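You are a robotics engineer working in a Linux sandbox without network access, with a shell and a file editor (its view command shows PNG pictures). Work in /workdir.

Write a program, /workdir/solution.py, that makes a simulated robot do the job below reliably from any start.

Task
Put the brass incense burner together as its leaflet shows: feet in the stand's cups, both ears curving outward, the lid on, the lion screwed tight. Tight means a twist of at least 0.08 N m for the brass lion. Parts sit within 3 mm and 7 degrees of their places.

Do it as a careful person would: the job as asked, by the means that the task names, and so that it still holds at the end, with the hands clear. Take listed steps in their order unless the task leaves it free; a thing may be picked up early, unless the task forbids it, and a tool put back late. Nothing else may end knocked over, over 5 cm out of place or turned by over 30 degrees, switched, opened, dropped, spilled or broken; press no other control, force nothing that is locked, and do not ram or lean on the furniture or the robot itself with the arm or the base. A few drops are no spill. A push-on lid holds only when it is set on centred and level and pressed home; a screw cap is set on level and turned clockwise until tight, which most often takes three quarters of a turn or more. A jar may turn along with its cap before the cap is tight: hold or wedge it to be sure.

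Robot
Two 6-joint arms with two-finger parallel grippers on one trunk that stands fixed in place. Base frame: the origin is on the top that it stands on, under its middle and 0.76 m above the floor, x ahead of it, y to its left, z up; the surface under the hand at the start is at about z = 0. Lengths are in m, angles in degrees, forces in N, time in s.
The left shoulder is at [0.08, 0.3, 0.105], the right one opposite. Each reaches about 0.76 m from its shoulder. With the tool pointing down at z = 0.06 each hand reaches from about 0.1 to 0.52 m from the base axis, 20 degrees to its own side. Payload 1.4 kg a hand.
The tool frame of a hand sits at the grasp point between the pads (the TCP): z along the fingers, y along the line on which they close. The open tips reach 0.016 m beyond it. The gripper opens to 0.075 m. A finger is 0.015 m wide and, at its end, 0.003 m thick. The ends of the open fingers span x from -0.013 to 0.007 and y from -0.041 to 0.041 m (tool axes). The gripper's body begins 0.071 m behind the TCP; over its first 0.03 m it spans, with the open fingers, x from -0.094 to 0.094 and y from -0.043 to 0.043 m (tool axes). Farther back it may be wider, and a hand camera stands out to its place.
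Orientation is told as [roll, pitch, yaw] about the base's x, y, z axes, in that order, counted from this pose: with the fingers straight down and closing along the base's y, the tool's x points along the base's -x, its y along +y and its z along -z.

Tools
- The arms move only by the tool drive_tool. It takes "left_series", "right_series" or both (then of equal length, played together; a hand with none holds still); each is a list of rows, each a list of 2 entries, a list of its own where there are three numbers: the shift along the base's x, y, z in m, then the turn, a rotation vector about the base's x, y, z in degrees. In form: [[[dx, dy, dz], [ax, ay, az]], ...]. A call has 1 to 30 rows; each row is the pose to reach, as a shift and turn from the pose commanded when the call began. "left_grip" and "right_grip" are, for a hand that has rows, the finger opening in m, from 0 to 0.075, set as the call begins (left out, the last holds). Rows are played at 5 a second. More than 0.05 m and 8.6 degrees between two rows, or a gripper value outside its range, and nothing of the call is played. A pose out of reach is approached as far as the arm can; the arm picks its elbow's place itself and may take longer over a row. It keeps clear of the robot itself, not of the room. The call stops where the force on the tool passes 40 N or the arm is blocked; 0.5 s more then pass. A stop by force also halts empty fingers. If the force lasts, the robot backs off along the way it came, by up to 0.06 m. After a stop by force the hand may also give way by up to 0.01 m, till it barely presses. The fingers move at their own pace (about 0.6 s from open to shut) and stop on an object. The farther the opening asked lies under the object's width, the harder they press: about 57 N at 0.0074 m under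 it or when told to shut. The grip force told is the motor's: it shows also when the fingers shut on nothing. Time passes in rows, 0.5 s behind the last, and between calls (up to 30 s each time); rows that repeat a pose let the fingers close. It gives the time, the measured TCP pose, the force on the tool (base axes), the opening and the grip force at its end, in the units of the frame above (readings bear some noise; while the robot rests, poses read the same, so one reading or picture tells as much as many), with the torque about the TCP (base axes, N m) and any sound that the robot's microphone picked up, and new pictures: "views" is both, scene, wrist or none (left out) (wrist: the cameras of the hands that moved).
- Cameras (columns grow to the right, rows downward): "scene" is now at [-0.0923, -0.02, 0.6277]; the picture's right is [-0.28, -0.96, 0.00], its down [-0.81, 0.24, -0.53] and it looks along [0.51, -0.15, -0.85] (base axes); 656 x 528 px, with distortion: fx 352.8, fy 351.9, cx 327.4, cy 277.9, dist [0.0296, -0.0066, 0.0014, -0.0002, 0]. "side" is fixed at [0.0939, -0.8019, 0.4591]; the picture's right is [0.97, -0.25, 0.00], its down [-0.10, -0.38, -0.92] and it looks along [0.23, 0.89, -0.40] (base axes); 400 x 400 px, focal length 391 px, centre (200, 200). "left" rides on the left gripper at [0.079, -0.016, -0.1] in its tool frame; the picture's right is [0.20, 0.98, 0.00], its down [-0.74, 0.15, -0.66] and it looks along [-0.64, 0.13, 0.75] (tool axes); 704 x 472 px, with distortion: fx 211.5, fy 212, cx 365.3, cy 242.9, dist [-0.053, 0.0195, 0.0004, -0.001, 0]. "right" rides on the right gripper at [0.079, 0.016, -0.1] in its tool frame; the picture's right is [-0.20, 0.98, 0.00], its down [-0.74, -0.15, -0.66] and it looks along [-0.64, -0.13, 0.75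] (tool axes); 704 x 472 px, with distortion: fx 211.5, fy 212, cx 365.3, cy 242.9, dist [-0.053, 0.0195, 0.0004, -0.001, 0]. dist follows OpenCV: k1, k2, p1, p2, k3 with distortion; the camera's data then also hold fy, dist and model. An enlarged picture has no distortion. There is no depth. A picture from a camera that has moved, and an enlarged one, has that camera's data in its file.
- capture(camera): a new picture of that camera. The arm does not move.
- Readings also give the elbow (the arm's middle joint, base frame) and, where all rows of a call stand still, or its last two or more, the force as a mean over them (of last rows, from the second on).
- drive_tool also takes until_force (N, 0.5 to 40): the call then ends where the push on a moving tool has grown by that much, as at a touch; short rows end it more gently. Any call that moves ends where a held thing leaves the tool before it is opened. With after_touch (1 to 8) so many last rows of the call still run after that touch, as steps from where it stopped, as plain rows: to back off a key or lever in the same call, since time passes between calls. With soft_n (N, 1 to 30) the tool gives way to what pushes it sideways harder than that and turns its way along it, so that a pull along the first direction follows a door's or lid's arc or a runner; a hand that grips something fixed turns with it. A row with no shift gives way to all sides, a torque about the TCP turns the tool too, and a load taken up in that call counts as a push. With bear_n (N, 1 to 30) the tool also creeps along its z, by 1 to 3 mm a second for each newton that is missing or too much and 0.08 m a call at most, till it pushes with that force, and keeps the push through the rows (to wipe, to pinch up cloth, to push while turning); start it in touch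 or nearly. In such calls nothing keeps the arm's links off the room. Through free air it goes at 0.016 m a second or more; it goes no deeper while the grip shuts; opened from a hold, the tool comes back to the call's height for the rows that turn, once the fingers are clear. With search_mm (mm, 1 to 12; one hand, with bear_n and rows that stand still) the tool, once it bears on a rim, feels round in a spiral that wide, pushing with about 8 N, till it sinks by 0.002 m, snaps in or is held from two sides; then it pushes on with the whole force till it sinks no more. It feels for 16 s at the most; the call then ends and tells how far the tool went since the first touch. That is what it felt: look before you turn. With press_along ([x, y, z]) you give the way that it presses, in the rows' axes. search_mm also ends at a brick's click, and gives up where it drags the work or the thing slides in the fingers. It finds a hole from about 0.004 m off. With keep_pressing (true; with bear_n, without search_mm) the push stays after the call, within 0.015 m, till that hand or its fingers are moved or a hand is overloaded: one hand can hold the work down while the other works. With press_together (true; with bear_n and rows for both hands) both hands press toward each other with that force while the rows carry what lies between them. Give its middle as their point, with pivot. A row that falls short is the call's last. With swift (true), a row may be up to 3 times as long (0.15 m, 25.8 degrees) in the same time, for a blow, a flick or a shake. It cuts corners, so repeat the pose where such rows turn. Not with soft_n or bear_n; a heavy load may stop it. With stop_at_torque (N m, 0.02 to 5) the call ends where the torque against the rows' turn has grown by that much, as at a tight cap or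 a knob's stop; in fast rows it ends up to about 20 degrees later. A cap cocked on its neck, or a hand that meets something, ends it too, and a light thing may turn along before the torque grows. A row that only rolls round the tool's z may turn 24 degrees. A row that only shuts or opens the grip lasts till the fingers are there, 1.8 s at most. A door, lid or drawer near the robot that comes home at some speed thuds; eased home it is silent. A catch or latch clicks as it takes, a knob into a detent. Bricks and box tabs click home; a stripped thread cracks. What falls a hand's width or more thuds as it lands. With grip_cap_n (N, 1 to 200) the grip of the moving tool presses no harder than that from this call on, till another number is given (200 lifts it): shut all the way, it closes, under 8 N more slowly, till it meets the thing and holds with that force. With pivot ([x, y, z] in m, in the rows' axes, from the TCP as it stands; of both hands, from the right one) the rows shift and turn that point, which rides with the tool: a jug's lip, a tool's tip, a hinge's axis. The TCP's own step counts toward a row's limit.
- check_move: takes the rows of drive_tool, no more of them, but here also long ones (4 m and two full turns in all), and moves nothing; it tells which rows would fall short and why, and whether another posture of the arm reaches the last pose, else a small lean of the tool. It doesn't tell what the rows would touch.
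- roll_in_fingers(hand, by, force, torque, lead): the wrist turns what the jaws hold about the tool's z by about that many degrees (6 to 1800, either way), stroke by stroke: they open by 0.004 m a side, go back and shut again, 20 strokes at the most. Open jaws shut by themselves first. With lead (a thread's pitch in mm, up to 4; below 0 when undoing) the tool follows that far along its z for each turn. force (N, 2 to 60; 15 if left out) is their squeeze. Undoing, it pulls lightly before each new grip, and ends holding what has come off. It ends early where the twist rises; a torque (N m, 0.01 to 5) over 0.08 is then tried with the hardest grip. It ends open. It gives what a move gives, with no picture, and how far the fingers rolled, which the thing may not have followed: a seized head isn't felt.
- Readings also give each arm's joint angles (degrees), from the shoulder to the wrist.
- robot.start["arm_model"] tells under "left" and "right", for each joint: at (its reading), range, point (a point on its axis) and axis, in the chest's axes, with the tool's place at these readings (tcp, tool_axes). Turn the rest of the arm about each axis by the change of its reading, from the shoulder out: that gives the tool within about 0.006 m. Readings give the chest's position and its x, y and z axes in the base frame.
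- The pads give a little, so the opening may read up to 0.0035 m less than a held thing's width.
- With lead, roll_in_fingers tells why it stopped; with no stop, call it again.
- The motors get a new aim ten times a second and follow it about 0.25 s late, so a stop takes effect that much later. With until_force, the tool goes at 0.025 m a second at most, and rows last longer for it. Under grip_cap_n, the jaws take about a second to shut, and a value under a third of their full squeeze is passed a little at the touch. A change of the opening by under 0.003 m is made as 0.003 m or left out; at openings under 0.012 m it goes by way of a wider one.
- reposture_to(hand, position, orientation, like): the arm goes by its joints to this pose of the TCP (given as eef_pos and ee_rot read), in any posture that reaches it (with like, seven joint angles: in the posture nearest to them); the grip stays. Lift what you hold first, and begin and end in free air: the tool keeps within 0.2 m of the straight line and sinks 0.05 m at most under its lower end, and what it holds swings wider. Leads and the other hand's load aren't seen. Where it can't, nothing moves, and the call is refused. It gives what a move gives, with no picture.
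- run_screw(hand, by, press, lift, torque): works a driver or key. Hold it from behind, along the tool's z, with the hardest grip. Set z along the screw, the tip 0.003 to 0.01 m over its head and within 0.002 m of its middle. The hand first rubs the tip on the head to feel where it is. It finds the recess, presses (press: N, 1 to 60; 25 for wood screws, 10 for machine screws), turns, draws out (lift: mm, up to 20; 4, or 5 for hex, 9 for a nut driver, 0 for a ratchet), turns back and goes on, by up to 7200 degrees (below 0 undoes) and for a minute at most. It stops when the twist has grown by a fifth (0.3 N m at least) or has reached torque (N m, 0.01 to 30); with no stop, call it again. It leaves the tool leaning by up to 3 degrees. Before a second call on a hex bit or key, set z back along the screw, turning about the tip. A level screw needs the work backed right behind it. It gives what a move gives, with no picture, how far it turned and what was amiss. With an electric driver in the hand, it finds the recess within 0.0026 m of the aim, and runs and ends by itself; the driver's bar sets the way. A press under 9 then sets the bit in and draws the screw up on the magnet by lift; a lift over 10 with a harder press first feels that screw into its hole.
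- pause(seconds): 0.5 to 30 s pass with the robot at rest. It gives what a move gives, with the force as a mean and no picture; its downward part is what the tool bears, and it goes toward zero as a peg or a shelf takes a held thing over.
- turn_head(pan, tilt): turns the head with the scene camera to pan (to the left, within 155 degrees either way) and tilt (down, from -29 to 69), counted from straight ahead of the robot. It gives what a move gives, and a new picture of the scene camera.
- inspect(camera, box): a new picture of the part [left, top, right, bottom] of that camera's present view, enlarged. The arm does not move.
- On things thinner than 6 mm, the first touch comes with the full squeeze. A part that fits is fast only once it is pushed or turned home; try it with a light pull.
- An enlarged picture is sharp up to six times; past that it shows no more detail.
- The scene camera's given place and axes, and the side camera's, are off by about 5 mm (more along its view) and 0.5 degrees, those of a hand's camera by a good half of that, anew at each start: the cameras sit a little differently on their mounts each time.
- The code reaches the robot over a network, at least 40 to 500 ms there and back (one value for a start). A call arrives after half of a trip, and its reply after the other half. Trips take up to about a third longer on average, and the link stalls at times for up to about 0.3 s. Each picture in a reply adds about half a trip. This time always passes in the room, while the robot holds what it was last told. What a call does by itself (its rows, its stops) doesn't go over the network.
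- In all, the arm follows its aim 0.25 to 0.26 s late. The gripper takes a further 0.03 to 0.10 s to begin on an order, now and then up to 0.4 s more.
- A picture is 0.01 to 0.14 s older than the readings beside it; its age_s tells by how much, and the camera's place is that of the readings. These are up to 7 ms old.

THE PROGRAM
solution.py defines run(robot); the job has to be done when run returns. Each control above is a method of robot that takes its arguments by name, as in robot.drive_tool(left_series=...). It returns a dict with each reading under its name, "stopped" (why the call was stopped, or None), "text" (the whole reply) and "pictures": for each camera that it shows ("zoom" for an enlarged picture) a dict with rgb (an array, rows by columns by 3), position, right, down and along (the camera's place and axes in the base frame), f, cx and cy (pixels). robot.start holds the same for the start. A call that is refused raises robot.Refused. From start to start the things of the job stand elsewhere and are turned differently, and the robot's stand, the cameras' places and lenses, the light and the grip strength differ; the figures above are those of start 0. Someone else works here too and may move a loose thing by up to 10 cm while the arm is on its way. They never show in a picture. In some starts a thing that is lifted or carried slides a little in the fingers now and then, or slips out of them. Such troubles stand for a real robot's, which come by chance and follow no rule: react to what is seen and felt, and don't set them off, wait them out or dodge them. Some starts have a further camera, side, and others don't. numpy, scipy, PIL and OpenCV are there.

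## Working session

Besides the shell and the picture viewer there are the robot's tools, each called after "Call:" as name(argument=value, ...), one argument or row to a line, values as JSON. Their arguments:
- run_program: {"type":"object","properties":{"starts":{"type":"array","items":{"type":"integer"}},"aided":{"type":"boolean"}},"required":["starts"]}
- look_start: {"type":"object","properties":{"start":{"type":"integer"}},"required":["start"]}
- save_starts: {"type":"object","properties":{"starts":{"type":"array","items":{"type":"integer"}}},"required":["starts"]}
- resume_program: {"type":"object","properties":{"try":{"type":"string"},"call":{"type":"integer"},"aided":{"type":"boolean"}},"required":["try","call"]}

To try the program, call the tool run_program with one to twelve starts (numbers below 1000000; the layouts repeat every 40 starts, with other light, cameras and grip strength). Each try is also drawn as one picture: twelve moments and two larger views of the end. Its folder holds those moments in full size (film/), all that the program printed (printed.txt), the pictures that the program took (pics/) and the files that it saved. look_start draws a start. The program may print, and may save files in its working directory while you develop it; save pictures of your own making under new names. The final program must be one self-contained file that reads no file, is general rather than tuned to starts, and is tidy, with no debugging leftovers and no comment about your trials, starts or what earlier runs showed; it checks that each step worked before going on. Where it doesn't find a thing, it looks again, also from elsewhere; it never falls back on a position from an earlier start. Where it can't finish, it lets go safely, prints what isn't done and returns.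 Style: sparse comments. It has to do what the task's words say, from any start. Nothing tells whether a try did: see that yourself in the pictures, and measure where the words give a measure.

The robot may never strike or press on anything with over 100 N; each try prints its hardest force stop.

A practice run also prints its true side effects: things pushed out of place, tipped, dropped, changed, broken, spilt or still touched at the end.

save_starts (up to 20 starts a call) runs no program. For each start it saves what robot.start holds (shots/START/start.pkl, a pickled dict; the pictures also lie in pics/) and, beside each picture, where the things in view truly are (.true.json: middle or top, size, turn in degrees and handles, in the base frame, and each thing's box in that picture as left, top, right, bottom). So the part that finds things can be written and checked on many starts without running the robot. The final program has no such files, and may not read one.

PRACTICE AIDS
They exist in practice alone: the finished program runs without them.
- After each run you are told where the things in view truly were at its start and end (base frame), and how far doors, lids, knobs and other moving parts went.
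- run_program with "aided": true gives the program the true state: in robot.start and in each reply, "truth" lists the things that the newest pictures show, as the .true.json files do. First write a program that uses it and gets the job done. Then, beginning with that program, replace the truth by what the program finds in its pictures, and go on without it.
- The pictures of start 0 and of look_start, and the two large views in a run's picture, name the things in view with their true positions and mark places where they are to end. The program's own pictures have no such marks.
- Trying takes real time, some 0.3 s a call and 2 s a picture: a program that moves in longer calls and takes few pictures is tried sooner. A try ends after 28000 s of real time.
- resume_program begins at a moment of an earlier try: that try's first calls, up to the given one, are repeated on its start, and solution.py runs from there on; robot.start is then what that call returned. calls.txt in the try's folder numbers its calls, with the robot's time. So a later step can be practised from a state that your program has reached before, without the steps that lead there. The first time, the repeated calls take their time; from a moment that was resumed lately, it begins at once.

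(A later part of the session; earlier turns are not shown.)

View /workdir/runs/052_start148/film.png

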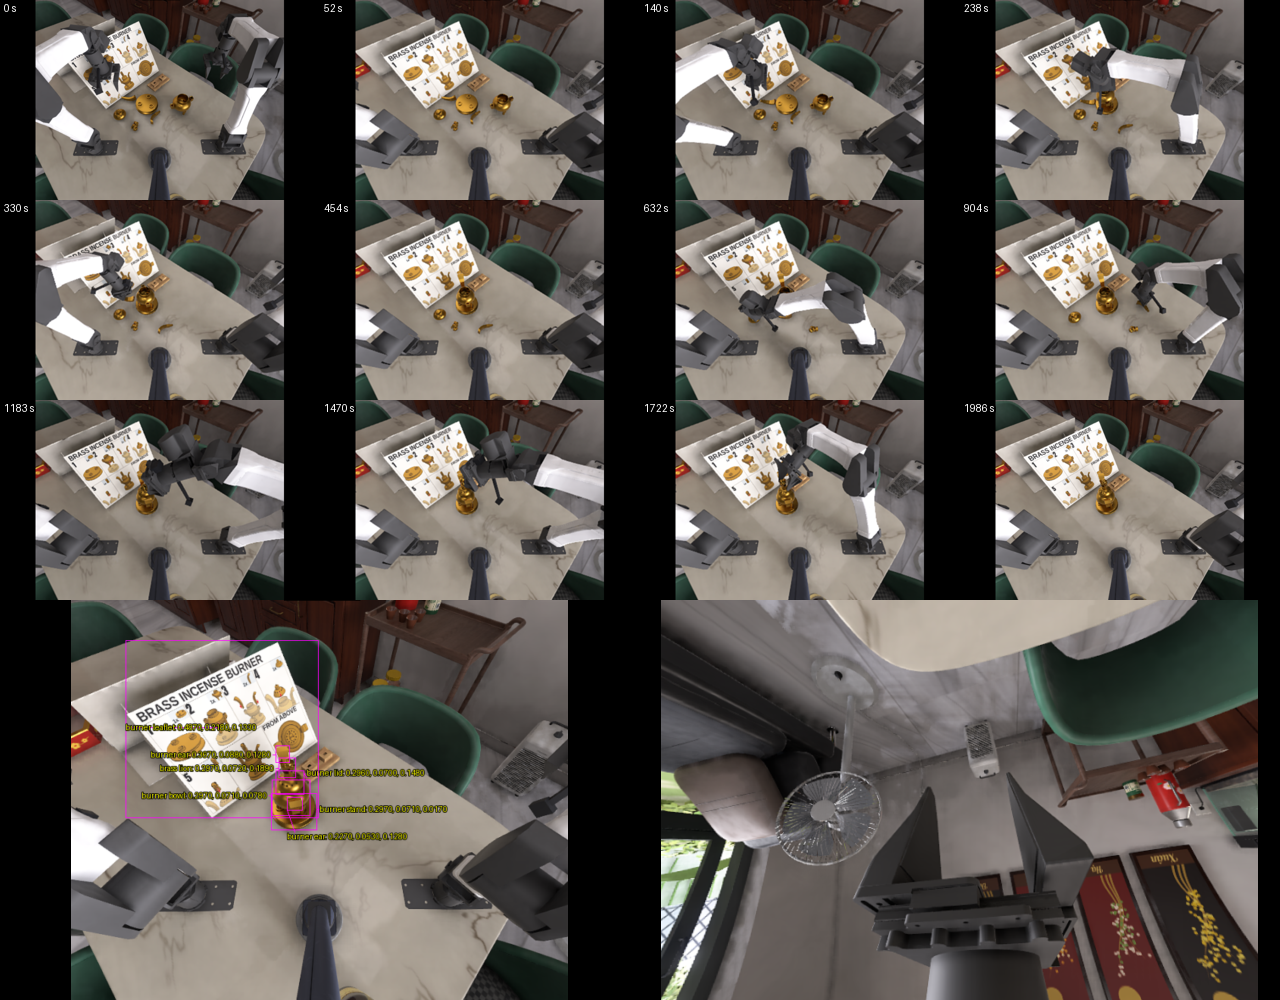

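```bash
cd /workdir/dev; cat src/40_arm.py src/45_hand.py
```

```text
# ---------------------------------------------------------------- moving an arm

DEAD_BAND = np.array([0.25, 0.7, 0.75, 0.95, 0.65, 0.7]) * DEG
STIFFNESS = np.array([80, 80, 80, 10, 10, 10.0])
OPEN = 0.075


class Trouble(Exception):
    """A step did not work out and may be tried again."""


def between(a, b, n):
    return [a + (b - a) * k / n for k in range(1, n + 1)]


class Drive:
    """The motors of one arm. Each joint rests within a dead band of its aim, so aims lead the wanted angles."""

    def __init__(self, robot, side):
        self.robot, self.side = robot, side
        self.chain = Chain(robot.start["arm_model"][side], np.array(robot.start["chest position"]))
        self.sag, self.band = np.zeros(6), DEAD_BAND.copy()
        self.weight, self.weight_at, self.opening = 0, np.zeros(3), OPEN
        self.take(robot.start)
        self.resync()

    @staticmethod
    def pose_in(reply, side):
        turn = Rotation.from_euler("xyz", reply[side + "_ee_rot"], degrees=True).as_matrix()
        return pose(reply[side + "_eef_pos"], turn @ TOOL_DOWN)

    def take(self, reply):
        self.reply, self.gap = reply, reply[self.side + "_finger_gap"]
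        self.q = self.chain.ik(self.pose_in(reply, self.side))
        self.held_back = any("out of reach" in key for key in reply)

    def resync(self):
        """Makes the present pose the commanded one."""
        self.aim = self.q
        self.take(self.robot.reposture_to(hand=self.side, position=self.reply[self.side + "_eef_pos"],
                                          orientation=self.reply[self.side + "_ee_rot"]))

    def play(self, aims, grip=None, **options):
        steps = []
        for before, aim in zip([self.aim, *aims], aims):
            d = offset(self.chain.fk(aim), self.chain.fk(before))
            size = max(np.linalg.norm(d[:3]) / 0.035, np.linalg.norm(d[3:]) / (7 * DEG),
                       np.abs(aim - before).max() / (7 * DEG))
            steps += between(before, aim, int(size) + 1)
        if grip is not None:
            options[self.side + "_grip"] = float(np.clip(grip, 0, OPEN))
            self.opening = grip or self.opening
        for k in range(0, len(steps), 30):
            start, chunk = self.chain.fk(self.aim), steps[k:k + 30]
            rows = [[d[:3].tolist(), (d[3:] / DEG).tolist()] for d in (offset(self.chain.fk(q), start) for q in chunk)]
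            self.take(self.robot.drive_tool(**{self.side + "_series": rows}, **options))
            self.aim = chunk[-1]
            if why := self.reply["stopped"]:
                self.resync()
                raise Trouble(why)

    def set_grip(self, grip, **options):
        self.play([self.aim] * 2, grip, **options)

    def lead(self, q, push=0):
        """What the aims have to add to these angles to bear the load and to push down with a force."""
        J = lever(self.chain.fk(q)[:3, :3] @ self.weight_at) @ self.chain.jacobian(q)
        return self.sag + J[2] * (self.weight - push) / STIFFNESS

    def follow(self, path, push=0, learn=True, **options):
        """Leads the joints along a path, pushing down meanwhile if asked to, and leaves them slack at its end."""
        lean, aims = np.zeros(6), []
        for before, q in zip([self.q, *path], path):
            lean = np.clip(lean + (q - before) / (0.04 * DEG), -1, 1)
            aims.append(q + self.lead(q, push) + self.band * lean)
        self.play([*aims, *aims[-1:] * 3, path[-1] + self.lead(path[-1])], **options)
        if learn and not push and not self.held_back:
            short = np.where(np.abs(lean) == 1, np.clip(path[-1] - self.q, -2 * DEG, 2 * DEG), 0)
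            self.sag = np.clip(self.sag + 0.35 * short, -2.5 * DEG, 2.5 * DEG)
            self.band = np.clip(self.band + 0.2 * short * lean, 0.5 * DEAD_BAND, 2.5 * DEAD_BAND)

    def settle(self, goal, point, within, tries=8):
        """Brings a point of the hand to its place at the goal, each time moving only the joints that pay."""
        if self.chain.room(goal) < 0:
            raise Trouble("a pose is out of reach")
        J = lever(self.chain.fk(goal)[:3, :3] @ point) @ self.chain.jacobian(goal)
        J[3:] *= 0.05
        scatter = (J ** 2).sum(0) * (0.12 * DEG) ** 2
        for _ in range(tries):
            miss = J @ (goal - self.q)
            if np.linalg.norm(miss) < within or self.held_back and np.linalg.norm(miss) > 5 * MM:
                return
            options = []
            for chosen in itertools.product((False, True), repeat=6):
                step = np.zeros(6)
                if any(chosen):
                    step[[*chosen]] = np.linalg.lstsq(J[:, [*chosen]], miss, rcond=None)[0]
                    options.append((((miss - J @ step) ** 2).sum() + scatter[[*chosen]].sum(), step))
            step = min(options, key=first)[1]
            self.follow([self.q + np.where(step != 0, np.sign(step) * np.maximum(np.abs(step), 0.05 * DEG), 0)])


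# ---------------------------------------------------------------- where a hand truly is

PAD, FINGERTIP = np.array([[1, 0, 8], [2, 0, 13]]) * MM


def gripper_balls():
    """Balls that fill the shut gripper of the right arm: centre, radius, and the side to which they open."""
    balls, z = [], 14.5
    while z > -60:
        far, inner, outer = finger_section(z)
        r = (outer - inner) / 2
        step = max(1.4 * r, 3)
        balls += [(x, side * (inner + r), z, r, side) for side in (-1, 1)
                  for x in np.linspace(far + r, 6.3 - r, int((6.3 - far - 2 * r) / step) + 2)]
        z -= step
    balls += [(x, y, -74, 19, 0) for x in (-81, -56, -31, -6) for y in (-48, -24, 0, 24, 48)]
    balls += [(-44, 0, z, 37, 0) for z in (-105, -135, -166)] + [(-80, 0, -127, 27, 0)]
    balls += [(10, 3, -108, 13, 0), (35, 7, -108, 13, 0), (58, 11, -108, 13, 0), (83, 16, -106, 24, 0)]
    return np.array(balls) * [MM, MM, MM, MM, 1]


# Balls along the links, each as a blend of the skeleton's points.
LINK_BALLS = np.maximum(1 - np.abs(np.arange(6) - np.c_[[0.8, 1, *np.linspace(2, 3, 6), 3.5, 4, 5]]), 0)


def pivoted(hand, angle):
    """The hand turned about the line between its pads."""
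    return hand @ pose(PAD, rot(EY * angle)) @ pose(-PAD)


def heading_pose(position, heading, tilt):
    return pose(position, rot(EZ * heading) @ rot(-EY * tilt) @ TOOL_DOWN)


class Arm(Drive):
    """An arm with a running estimate of how its hand lies off the motors' readings."""

    def __init__(self, robot, side):
        super().__init__(robot, side)
        self.outward = np.sign(self.chain.base[1])
        self.balls = gripper_balls() * [1, -self.outward, 1, 1, -self.outward]
        self.radii = np.r_[self.balls[:, 3], np.full(len(LINK_BALLS) - 3, 0.05), 0.048, 0.045, 0.046]
        self.held, self.hold, self.grip, self.misses, self.setbacks = None, None, None, 0, 0
        self.rest = self.tucked(self.outward * 50 * DEG, 0.2, 0.25, 35)
        self.forget()
        picture = robot.start["pictures"][side]
        start = Drive.pose_in(robot.start, side)
        self.hand = Body(start)
        self.camera = View(picture, self.hand, inv(start) @ camera_pose(picture))

    def forget(self):
        self.errors = np.zeros(self.effects(self.q).shape[1])
        self.unknown = np.eye(len(self.errors))
        self.last_seen, self.calibrated = self.q, False

    def slack(self, q):
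        """How far each joint lies off its reading for each unknown: drift, zeros, gear ratios and bending."""
        tool, points, axes = self.chain.frames(q)
        wrist = apply(tool, self.chain.wrist)
        places = np.array([(points[1] + points[2]) / 2, (points[2] + points[3]) / 2, (points[3] + wrist) / 2, wrist,
                           wrist + 0.07 * tool[:3, 2], apply(tool, self.weight_at)])
        levers = (np.cross(EZ, places - points[:, None]) * axes[:, None]).sum(2)
        torques = np.triu(levers, -1) @ [13, 10, 4.5, 4, 7.5, self.weight]
        sizes = [np.radians([0.1, 0.12, 0.12, 0.25, 0.45, 0.45]), np.full(6, 1.8 * DEG),
                 (q - np.radians([0, 0, 100, 50, 90, 0])) * 0.012, torques * np.radians([0, 0.3, 0.3, 1.2, 2.5, 2.5])]
        return np.hstack([np.diag(size) for size in sizes])

    def mounts(self, tool):
        """How the unknown seats of the arm's base and of its camera move the hand."""
        return np.hstack([lever(tool[:3, 3] - self.chain.base) @ np.sqrt(doubt(7, 3, 1.2, 0.7)),
                          block_diag(tool[:3, :3] * 0.5 * MM, tool[:3, :3] * 0.4 * DEG)])

    def effects(self, q):
        return np.hstack([self.chain.jacobian(q) @ self.slack(q), self.mounts(self.chain.fk(q))])

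    def fading(self, q):
        fade = np.ones(len(self.errors))
        fade[:6] = np.exp(-np.abs(q - self.last_seen).sum() / (50 * DEG))
        return fade

    def true(self, q):
        return nudge(self.chain.fk(q), self.effects(q) @ (self.fading(q) * self.errors))

    def joints_for(self, T):
        """The readings at which the hand truly has this pose; NaN where there are none."""
        q = self.chain.ik(T)
        for _ in range(3):
            if np.isnan(q).any():
                break
            q = self.chain.ik(self.chain.fk(q) @ inv(self.true(q)) @ T)
        return q

    def rough_joints(self, poses):
        """Like joints_for, for a stack of poses and to about a degree."""
        steps = (self.mounts(np.eye(4)) * self.errors[24:]).reshape(6, 2, 6).sum(2).T
        base, camera = (inv(nudge(np.eye(4), step)) for step in steps)
        q = self.chain.ik(base @ poses @ camera)
        samples = q[np.isfinite(self.strain(q))]
        samples = samples[::len(samples) // 16 + 1]
        return q - np.mean([self.slack(sample)[:, 6:] @ self.errors[6:24] for sample in (*samples, self.q)], 0)

    def expect(self):
        """Sets the hand's body to where the readings put it."""
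        fade, X = self.fading(self.q), self.effects(self.q)
        self.errors, self.last_seen = self.errors * fade, self.q
        self.unknown = self.unknown * np.outer(fade, fade) + np.diag(1 - fade ** 2)
        self.hand.expect(self.true(self.q), X @ self.unknown @ X.T + doubt(0.3, 0.3, 0.1, 0.1))
        if self.held:
            self.held.T = self.hand.T @ self.hold

    def learn(self):
        """Takes in where the last fit has found the hand."""
        gain = self.unknown @ self.effects(self.q).T @ np.linalg.inv(self.hand.doubt)
        self.errors = self.errors + gain @ offset(self.hand.T, self.hand.expected)
        self.unknown = self.unknown - gain @ (self.hand.doubt - self.hand.doubt_left) @ gain.T

    def screens(self):
        """The bodies of the arm that may hide things."""
        points = self.chain.skeleton(self.q) / MM
        stalk = apply(self.hand.T, np.array([[0, 0, -108], [100, -20 * self.outward, -105]]) * MM) / MM
        links = Shape([rod(a, b, 42, sides=8) for a, b in zip(points, points[1:])] + [rod(*stalk, 6, 22, 8)])
        return [Rider(self.hand, fingers_shape(self.gap / MM + 1.5)), Rider(self.hand, PALM), Body(np.eye(4), links)]

    def gripper(self, hand, gap):
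        return apply(hand, self.balls[:, :3] + self.balls[:, 4:] * EY * np.asarray(gap)[..., None, None] / 2)

    def bulk(self, q, hand, gap):
        """The centres of the balls that stand for gripper and links, for one posture or a stack of them."""
        points = self.chain.skeleton(q)
        points += (apply(hand, self.chain.wrist[None]) - points[..., 4:5, :]) * np.c_[[0, 0.5, 0.5, 1, 1, 1]]
        return np.concatenate([self.gripper(hand, gap), LINK_BALLS @ points], -2)

    def volume(self, path, gap):
        """The balls of the arm and its load at each posture of a path: centres and radii."""
        hands = np.array([self.true(q) for q in path])
        load = apply(hands @ self.hold, self.held.shape.sparse) if self.held else np.zeros((len(path), 0, 3))
        return np.hstack([self.bulk(np.array(path), hands, gap), load]), np.r_[self.radii, np.zeros(load.shape[1])]

    def strain(self, q):
        """How awkward postures are; infinite for those that are out of bounds."""
        room = self.chain.room(q) / DEG
        q = np.nan_to_num(q) / DEG
        allowed = (room > 3) & (q[..., 0] < 88) & (q[..., 0] > -60) & (q[..., 1] > -36) & (q[..., 2] > 22)
        return np.where(allowed, (5 / np.maximum(room, 3)) ** 2 + ((q[..., 4] - 90) / 75) ** 4 + (q[..., 5] / 115) ** 4
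                        + np.maximum(45 - q[..., 2], 0) / 25 + np.maximum(-15 - q[..., 1], 0) / 20, np.inf)

    def eased(self, T):
        """Joints for a pose, or for the nearest one tipped outward that the wrist allows."""
        across = unit(np.cross(T[:3, 3] - self.chain.base, EZ))
        for tip in range(0, 70, 3):
            q = self.joints_for(nudge(T, np.r_[0, 0, 0, across * tip * DEG]))
            if np.isfinite(self.strain(q)):
                return q
        return np.full(6, np.nan)

    def leaning(self, q):
        """The turn that would set the load upright."""
        up = (self.true(q) @ self.hold)[:3, 2]
        return unit(np.cross(up, EZ)) * np.arccos(min(up[2], 1))

    def levelled(self, path):
        """A path bent so that the load stays as upright as the joints allow."""
        bent = []
        for q in path[:-1]:
            hand, turn = self.true(q), self.leaning(q)
            options = (self.joints_for(nudge(hand, np.r_[0, 0, 0, share * turn])) for share in np.arange(1, 0, -0.1))
            bent.append(next((option for option in options if self.chain.room(option) > DEG), q))
        bent.append(path[-1])
        return bent if np.abs(np.diff([self.q, *bent], axis=0)).max() < 20 * DEG else path

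    def tucked(self, heading, radius=0.25, height=0.28, tilt=45):
        place = self.chain.base[:2] + radius * np.array([np.cos(heading), np.sin(heading)])
        return self.chain.ik(heading_pose([*place, height], heading, tilt * DEG))

    @property
    def parking(self):
        """Out of the scene camera's way, but low over the table as long as there is a load."""
        return self.tucked(-self.outward * 20 * DEG, 0.2, 0.16, 20) if self.held else self.rest

    def bearing(self, point):
        return np.arctan2(point[1] - self.chain.base[1], point[0] - self.chain.base[0])
```

```bash
cd /workdir/dev; cat src/55_paths.py src/60_plan.py; grep -A12 -n "1194 " ../runs/052_start148/log.txt | cut -c1-200 | head -40
```

```text
# ---------------------------------------------------------------- moving among things

POST = Shape([rod([0, 0, 0], [0, 0, 600], 48), rod([0, 0, 0], [0, 0, 30], 66)], spacing=8)
ARM_FOOT = Shape([rod([0, 0, 0], [0, 0, 140], 68),
                  capped([oblong(0, 0, 0, 38, 102), oblong(0, 0, 10, 38, 102), oblong(0, 0, 70, 38, 40)])], spacing=8)
APPROACH, HOVER, OVERHEAD = 0.06, 0.04, 0.12


class Blocked(Trouble):
    """An arm has stayed where it is, for want of a clear way."""


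def backed(hand, way, lift=0.5):
    """The hand drawn back, and somewhat up, from a grip."""
    return shifted(hand, way * unit(lift * EZ - hand[..., :3, 2]))


def distance(bodies, centres, radii, far):
    """The least distance of sets of balls from some bodies, up to far."""
    points, sizes = centres.reshape(-1, 3), np.broadcast_to(radii, centres.shape[:-1]).ravel()
    least = np.full(len(points), far)
    for body in bodies:
        local, shape = apply(inv(body.T), points), body.shape
        near = (np.abs(local - shape.middle) - shape.half).max(1) < sizes + far
        for tree, group in zip(shape.trees, (near & (sizes < 0.005), near & (sizes >= 0.005))):
            if group.any():
                found = tree.query(local[group], distance_upper_bound=sizes[group].max() + far)[0]
                least[group] = np.minimum(least[group], found - sizes[group])
    return least.reshape(centres.shape[:-1]).min(-1)


def apart(centres, radii, others, other_radii):
    """The least distance of sets of balls from one other set."""
    gaps = (cdist(centres.reshape(-1, 3), others.reshape(-1, 3)) - other_radii).min(1)
    return (gaps.reshape(centres.shape[:-1]) - radii).min(-1)


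class Cell(Table):
    """The table with the two arms that move over it."""

    def __init__(self, robot):
        super().__init__(robot)
        self.fixtures = [Body(np.eye(4), POST), *(Body(pose([*arm.chain.base[:2], 0]), ARM_FOOT) for arm in self.arms)]

    def obstacles(self, *but):
        things = filter(None, [*self.placed(), self.leaflet])
        return [body for body in things if body not in but and not self.holder(body)] + self.fixtures

    def other(self, arm):
        return self.arms[arm is self.arms[0]]

    def clearance(self, arm, path, gap, bodies, smallest=0):
        """How near the arm and its load come to the table, the bodies or the other arm, at each posture of a path."""
        other, (centres, radii) = self.other(arm), arm.volume(path, gap)
        centres, radii = centres[:, radii >= smallest], radii[radii >= smallest]
        return np.min([distance(bodies, centres, radii, 0.03), (centres[..., 2] - radii).min(1),
                       apart(centres, radii, *other.volume([other.q], other.gap))], 0)

    def vetted(self, arm, q):
        """Passes a posture on, unless the joints lack it or the arm, its fingers aside, would touch something."""
        if np.isnan(q).any():
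            raise Trouble("a pose is out of reach")
        if self.clearance(arm, [q], arm.gap, self.obstacles(), 0.012)[0] < -0.004:
            raise Blocked(f"there is no room for the {arm.side} arm")
        return q

    def routes(self, arm, goal):
        yield []
        ends = [arm.true(q) for q in (arm.q, goal)]
        for reach in (1, 0.36, 0.27):
            for height in (0.08, 0.12, 0.16, 0.2, 0.24, 0.28):
                stops = []
                for T in ends:
                    out = T[:3, 3] - [*arm.chain.base[:2], T[2, 3]]
                    inward = out * min(reach / np.linalg.norm(out) - 1, 0)
                    stops.append(arm.eased(shifted(T, inward + EZ * max(height - T[2, 3], 0))))
                if not np.isnan(stops).any() and height > min(T[2, 3] for T in ends):
                    yield stops
        high = [arm.tucked(arm.bearing(apply(T, arm.chain.wrist))) for T in ends]
        lifted = [arm.eased(shifted(T, 0.07 * EZ)) for T in ends]
        yield high
        if not np.isnan(lifted).any():
            yield [lifted[0], *high, lifted[1]]
        for step in np.random.default_rng(0).normal(0, [12, 20, 20, 35, 20, 20], (60, 6)) * DEG:
            if np.isfinite(arm.strain(arm.q + step)):
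                yield from ([arm.q + step], [arm.q + step, *high])
            if np.isfinite(arm.strain(goal + step)):
                yield from ([goal + step], [*high, goal + step])

    def travel(self, arm, goal, gap=None):
        """Takes the first clear route to these joint angles, and looks round before it goes down among the things."""
        arm.expect()
        self.vetted(arm, goal)
        bodies, width, pace = self.obstacles(), max(arm.gap, gap or 0), 0.6 if arm.held else 1
        ends = np.array([arm.chain.fk(q)[:3, 3] for q in (arm.q, goal)])
        at_ends, best = self.clearance(arm, [arm.q, goal], width, bodies), (-0.012, None)
        level = arm.held is self.bowl and np.linalg.norm(arm.leaning(goal)) < 15 * DEG
        for stops in self.routes(arm, goal):
            path = []
            for a, b in zip([arm.q, *stops], [*stops, goal]):
                length = np.linalg.norm(arm.chain.fk(a)[:3, 3] - arm.chain.fk(b)[:3, 3])
                path += between(a, b, int(max(length / 0.025, np.abs(a - b).max() / (5 * DEG)) / pace) + 1)
            path = arm.levelled(path) if level else path
            away = np.linalg.norm(np.array([arm.chain.fk(q)[:3, 3] for q in path])[:, None] - ends, axis=2)
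            needed = np.minimum((at_ends + 0.1 * away - MM).min(1), 0.02)
            worst = (self.clearance(arm, path, width, bodies) - needed).min()
            if level:
                worst = min(worst, 0.005 * (15 * DEG - max(np.linalg.norm(arm.leaning(q)) for q in path)))
            best = max(best, (worst, path), key=first)
            if worst >= 0:
                break
        if best[1] is None:
            raise Blocked(f"there is no clear way for the {arm.side} arm")
        path = best[1]
        centres, radii = arm.volume(path, width)
        overhead = np.flatnonzero((centres[..., 2] - radii).min(1) > OVERHEAD).max(initial=-1) + 1
        if overhead:
            arm.follow(path[:overhead], grip=gap)
        if path[overhead:]:
            self.glance(arm)
            arm.follow(path[overhead:], grip=gap)
        if np.abs(arm.q - goal).max() > 5 * DEG:
            arm.resync()
            raise Trouble(f"the {arm.side} arm did not get there")

    def line(self, arm, T, step):
        """The postures that move the hand straight to a pose, or None if the joints do not allow it."""
        start = arm.true(arm.q)
        way = offset(T, start)
        n = int(max(np.linalg.norm(way[:3]) / step, np.linalg.norm(way[3:]) / (4 * DEG))) + 1
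        path = [arm.joints_for(nudge(start, way * k / n)) for k in range(1, n + 1)]
        return path if (arm.chain.room(np.array(path)) >= min(arm.chain.room(arm.q), 0)).all() else None

    def slide(self, arm, T, step=0.006, **options):
        path = self.line(arm, T, step)
        if not path:
            raise Trouble("a pose is out of reach")
        self.vetted(arm, path[-1])
        arm.follow(path, **options)
        return path[-1]

    def back_off(self, arm):
        """Draws the hand out of where it is, by the way that leaves the most room."""
        arm.expect()
        hand, bodies = arm.true(arm.q), self.obstacles()
        if self.clearance(arm, [arm.q], arm.gap, bodies)[0] > 0.025:
            return
        for way in (HOVER, HOVER / 2) if arm.held else (APPROACH, APPROACH / 2):
            ends = [shifted(hand, way * EZ)] if arm.held else [backed(hand, way, lift) for lift in (0.5, 0, 2)]
            paths = list(filter(None, (self.line(arm, T, 0.006) for T in ends)))
            if paths:
                return arm.follow(max(paths, key=lambda path: np.minimum(
                    self.clearance(arm, path, arm.gap, bodies), 0.008).mean()), learn=False)

    def park(self, *arms):
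        for arm in arms:
            if np.abs(arm.q - arm.parking).max() > 5 * DEG:
                self.travel(arm, arm.parking)

    def search(self, wanted):
        """Looks for parts with the hands' cameras, from several places, till they are found."""
        if not wanted:
            return
        place = wanted[0].last_place if wanted[0].T is None else wanted[0].middle
        arms = sorted(self.arms, key=lambda arm: (bool(arm.held), -arm.outward * place[1]))
        for (swing, radius), arm in itertools.product(((0, 0.2), (-0.6, 0.3), (0.6, 0.3)), arms):
            if all(part.sure for part in wanted):
                break
            bearing = np.clip(arm.bearing(place), -65 * DEG, 65 * DEG) + swing * arm.outward
            spot = [*arm.chain.base[:2] + radius * np.array([np.cos(bearing), np.sin(bearing)]), 0.22]
            with contextlib.suppress(Trouble):
                self.travel(arm, arm.eased(heading_pose(spot, np.arctan2(*(place - spot)[1::-1]), 10 * DEG)))
                arm.expect()
                for name, camera in ((arm.side, arm.camera), ("scene", self.camera)):
                    missing = [part for part in self.parts if self.loose(part) and not part.sure]
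                    if view := missing and self.wide_view(name, camera):
                        self.find(view, missing)
            self.park(arm)

    def calibrate(self, arm):
        """Finds the hand's camera against the fingers, then the hand against the table."""
        bearing = np.clip(arm.bearing(self.stand.T[:3, 3]) + 0.2 * np.sin(2 * arm.misses), -70 * DEG, 70 * DEG)
        for swing, radius, height, tilt in ((0, 0.2, 0.22, 20), (-0.45, 0.24, 0.2, 25)):
            self.travel(arm, arm.tucked(bearing - swing * arm.outward, radius, height, tilt), OPEN)
            arm.expect()
            if not swing:
                fingers = Body(np.eye(4), fingers_shape(arm.gap / MM))
                camera = Body(arm.camera.mount, None, doubt(3.5, 3.5, 0.05, 0.05))
                view = self.zoom(arm.side, arm.camera, apply(arm.hand.T, fingers.shape.cloud[
                    fingers.shape.cloud[:, 2] > -0.03] * 1.2))
                view.body, view.mount = camera, np.eye(4)
                if max(fit([view], [fingers], [camera], [Body(np.eye(4), PALM)], (7, 4, 2, 1)).values()) > 0.3:
                    arm.camera.mount = camera.T
            self.look(arm, [*self.burner(), *(p for p in (self.bowl, self.lid) if self.loose(p) and p.sure)])
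        arm.calibrated = True


# ---------------------------------------------------------------- choosing grips

# A grip's fields hold one grip or a whole stack of them.
Grip = collections.namedtuple("Grip", "hand width opening cost")
# A move ends on a seat, or in the other hand with the grip taken, or else on the table.
Move = collections.namedtuple("Move", "cost arm grip target seat taken", defaults=(None, None))
NO_WAY = np.inf, 0, 0, 0
# How far the fingers may point up a part's own axis: as a rule, and at the most.
STEEPNESS = {"bowl": (-0.6, 0.45), "lid": (-0.4, 0.8), "lion": (0.2, 0.6), "ear": (0.8, 0.8)}


def pinches(kind):
    """Where a part can be pinched: spot, closing axis, width, opening, how far up the pads it goes, cost."""
    if kind == "ear":
        flats = ((0, 9, 0), (1.1, 25, 7.4), (5.1, 40, 23.5), (13.2, 52.5, 42))
        return [((18, 0, 58), EY, 30, 50, 7, 0), ((20.5, 0, 56.8), EY, 30, 50, 10.5, 0.6),
                ((0, 0, 9), EY, 18, 40, 9, 1),
                *(((x, 0, z), rot(EY * lean * DEG) @ EX, 11, 36, 10, 1) for x, z, lean in flats)]
    rings = {"bowl": [(98.5, 58, 75, 7, 0)], "lid": [(38, 21.6, 44, 8.5, 0), (7.5, 68, 75, 10, 4)],
             "lion": [(9.5, 23, 56, 10, 0.8), (4, 23, 56, 7.5, 0), (4, 23, 36, 10, 1.5)]}
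    found = [((0, 0, height), rot(EZ * turn * DEG) @ EX, *rest)
             for height, *rest in rings[kind] for turn in range(0, 180, 12)]
    if kind == "lion":
        found += [((0, -5, 23.5), (0, -0.02, 1), 47, 64, 9, 2), ((0, 0, 31), EY, 41, 58, 9, 7),
                  ((0, -6, 35.5), EX, 24, 40, 8, 3)]
    return found


@functools.cache
def grips_of(kind):
    """The poses, in a part's frame, at which the fingers shut on it at a pinch and nowhere else."""
    cloud, found = thinned(SHAPES[kind].cloud, SHAPES[kind].radius / 18), []
    for spot, axis, width, opening, depth, cost in pinches(kind):
        for y, tilt in itertools.product((unit(axis), -unit(axis)), range(-180, 180, 8)):
            z = rot(y * tilt * DEG) @ unit(y * y[2] - EZ)
            usual, steepest = STEEPNESS[kind]
            if z[2] > steepest:
                continue
            axes = np.c_[np.cross(y, z), y, z]
            hand = pose((spot - axes @ [1, 0, depth]) * MM, axes)
            x, side, deep = apply(inv(hand), cloud).T / MM
            far, inner, _ = finger_section(deep)
            jut = np.where((deep < 16) & (x < 6.3) & (x > far), np.abs(side) - inner - width / 2, 0).max()
            if jut < {"ear": 3 if width == 11 else 1.3, "lion": 1.9}.get(kind, 1.3) and deep.min() > -50:
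                odd = 5 * (z[2] > usual) + 3 * (kind == "bowl" and axes[2, 0] > 0.25)
                found.append((hand, width * MM, opening * MM, cost + odd + max(jut - 1.3, 0)))
    return Grip(*map(np.array, zip(*found)))


def some(grips, index):
    return Grip(*(field[index] for field in grips))


def nearest_grip(grips, hand):
    marks = PAD + 0.02 * np.eye(3)
    return int(np.linalg.norm(apply(grips.hand, marks) - apply(hand, marks), axis=2).sum(1).argmin())


def crowding(spare):
    return (np.maximum(0.012 - spare, 0) / 0.005) ** 2


class Stage:
    """Poses of a part, and what it costs each arm to take it up or set it down there with each grip.

    For the grip that the part is held in, the hand's pose is the measured one."""

    def __init__(self, arms, part, grips, poses, bodies, costs=0, lift=0.5):
        self.arms, self.part, self.grips, self.bodies, self.lift = arms, part, grips, bodies, lift
        self.poses, self.checked = np.array(poses), np.zeros(len(poses), bool)
        self.costs = np.full((len(arms), len(poses), len(grips.hand)), np.inf)
        self.spare, self.hands = np.full(self.costs.shape, 0.015), np.array([grips.hand] * len(arms))
        k, n = np.nonzero(self.poses[:, 2, :3] @ grips.hand[:, :3, 2].T < 0.2)
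        for a, arm in enumerate(arms):
            if arm.held is part:
                self.hands[a, nearest_grip(grips, inv(arm.hold))] = inv(arm.hold)
            hands = self.poses[k] @ self.hands[a, n]
            ways = [hands, backed(hands, APPROACH, lift), shifted(hands, HOVER * EZ)][:3 if lift else 2]
            self.costs[a, k, n] = np.max([arm.strain(arm.rough_joints(T)) for T in ways], 0)
        self.costs += np.reshape(costs, (-1, 1))

    def narrow(self, index, spare):
        spare = np.minimum(self.spare[index], spare)
        self.costs[index] += np.where(spare > 0.002, crowding(spare) - crowding(self.spare[index]), np.inf)
        self.spare[index] = spare

    def check(self, k):
        """Adds the cost of coming near things at one pose; that of the table and the part holds for all like it."""
        self.checked[k] = True
        itself = [Body(self.poses[k], self.part.shape)]
        alike = np.flatnonzero(np.abs(self.poses[:, 2] - self.poses[k, 2]).max(1) < 1e-4)
        for a, arm in enumerate(self.arms):
            n = np.flatnonzero(np.isfinite(self.costs[a, k]))
            hands, openings = self.poses[k] @ self.hands[a, n], self.grips.opening[n]
            gripped = (self.hands[a, n] != self.grips.hand[n]).any((1, 2))
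            here, anywhere = np.full((2, len(n)), 0.015)
            for back, up in ((0, 0), (0.015, 0), (0.035, 0), (APPROACH, 0), (0, HOVER if self.lift else 0)):
                live = np.minimum(here, anywhere) > 0.002
                T = shifted(backed(hands[live], back, self.lift), up * EZ)
                centres = arm.bulk(np.nan_to_num(arm.chain.ik(T)), T, openings[live])
                here[live] = np.minimum(here[live], distance(self.bodies, centres, arm.radii, 0.02) - 0.1 * (back + up))
                if not up:
                    heights = centres[..., 2] - arm.radii + 0.01 * (arm.radii < 0.003) * (centres[..., 2] > 0.003)
                    own = np.where(gripped[live], np.inf, 4 * distance(itself, centres, arm.radii, 0.004))
                    anywhere[live] = np.min([anywhere[live], heights.min(1), own], 0)
            self.narrow((a, k, n), here)
            self.narrow((a, alike[:, None], n), anywhere)


def cheapest(stages):
    """The cheapest way through these stages: its cost, and its first leg's arm, grip and end pose by number."""
    grips = stages[0].grips
    for checks_left in range(100, -1, -1):
        costs = [np.where(stage.checked[:, None] | (checks_left > 0), stage.costs, np.inf) for stage in stages]
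        ahead, choices = np.zeros(len(stages[-1].poses)), []
        for here, there in reversed(list(zip(costs, costs[1:]))):
            arrive = there + ahead[:, None]
            total = np.hstack(here + arrive.min(1)[:, None] + grips.cost)
            ahead = total.min(1)
            choices.insert(0, (total.argmin(1), arrive.argmin(1)))
        visits, holds = [int(ahead.argmin())], []
        if np.isinf(ahead[visits[0]]):
            break
        for hold, onward in choices:
            holds.append(divmod(hold[visits[-1]], len(grips.hand)))
            visits.append(int(onward[holds[-1]]))
        unchecked = [(stage, k) for stage, k in zip(stages, visits) if not stage.checked[k]]
        if not unchecked:
            return ahead[visits[0]], *holds[0], visits[1]
        Stage.check(*min(unchecked, key=lambda visit: len(visit[0].poses)))
    return NO_WAY
129:1194    carried gap 22.0
130:1194  look 39 r ok x1 lid:0.35/0.75 stand:-1.00/-1.00 bowl:0.45/0.50 ear:0.56/0.53 ear:0.69/0.82 lion:0.61/0.51 hand [-1.4  0.4 -0.1  0.2  0.1  0.1] subj [-0.2  0.2  0.9 -0.1] hold [-0.2  0.1  0.2
131-1204  look 40 r ok x1 lid:0.48/0.72 stand:-1.00/0.43 bowl:0.43/0.49 ear:0.42/0.49 ear:0.78/0.79 lion:0.52/0.52 hand [ 0.1  0.4 -0.7  0.   0.2 -0. ] subj [-0.   0.   0.2  0. ] hold [ 0.3 -0.1 -0.3 
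132-1211  look 41 r ok x1 lid:0.48/0.69 stand:-1.00/0.43 bowl:0.41/0.51 ear:0.23/0.70 ear:0.79/0.69 lion:0.54/0.55 hand [-0.   0.3 -0.6  0.   0.2 -0.1] subj [ 0.2 -0.  -0.4 -0.2] hold [ 0.1  0.  -0.1 
133-1219  look 42 r ok x1 lid:0.47/0.71 stand:-1.00/0.44 bowl:0.45/0.48 ear:0.23/0.69 ear:0.78/0.68 lion:0.57/0.55 hand [ 0.6 -0.  -0.   0.   0.  -0.1] subj [ 0.1  0.1 -0.1 -0.1] hold [ 0.  -0.1 -0.1 
134-1226  look 43 r ok x1 lid:0.49/0.68 stand:-1.00/0.48 bowl:0.39/0.50 ear:0.25/0.70 ear:0.77/0.76 lion:0.54/0.56 hand [ 0.3  0.1 -0.4 -0.   0.1 -0.1] subj [ 0.2 -0.1 -0.3  0.1] hold [-0.   0.   0.  
135-1234   align [-0.6 -0.6 -1.  -0.6  0.2  0.3]
136-1242  look 44 r ok x1 lid:0.51/0.68 stand:-1.00/0.49 bowl:0.43/0.54 ear:0.21/0.71 ear:0.78/0.80 lion:0.53/0.53 hand [ 0.5 -0.3 -0.2  0.   0.1 -0.3] subj [ 0.1  0.  -0.1 -0.1] hold [ 0.1  0.  -0.1 
137-1242 TROUBLE a pose is out of reach @ carry<lower<g<seat<g
138-1242 withdraw
139-1262    carried gap 22.0
140-1262 overview 0.6s stand [291.6  71.3  17.2] d[  0.  -0. -10.] bowl [291.3  71.9  78. ] d[ -0.  -0. -10.] lid [291.8  72.7 148.2] d[  0.   0. -10.] block [458.    5.4  13.9] d[  0.  -0. -10.] ear 
141-1262 checkpoint 64 call 707
142-1262 MOVE lion 2.5 r w23 z4 t16>99 2s
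```

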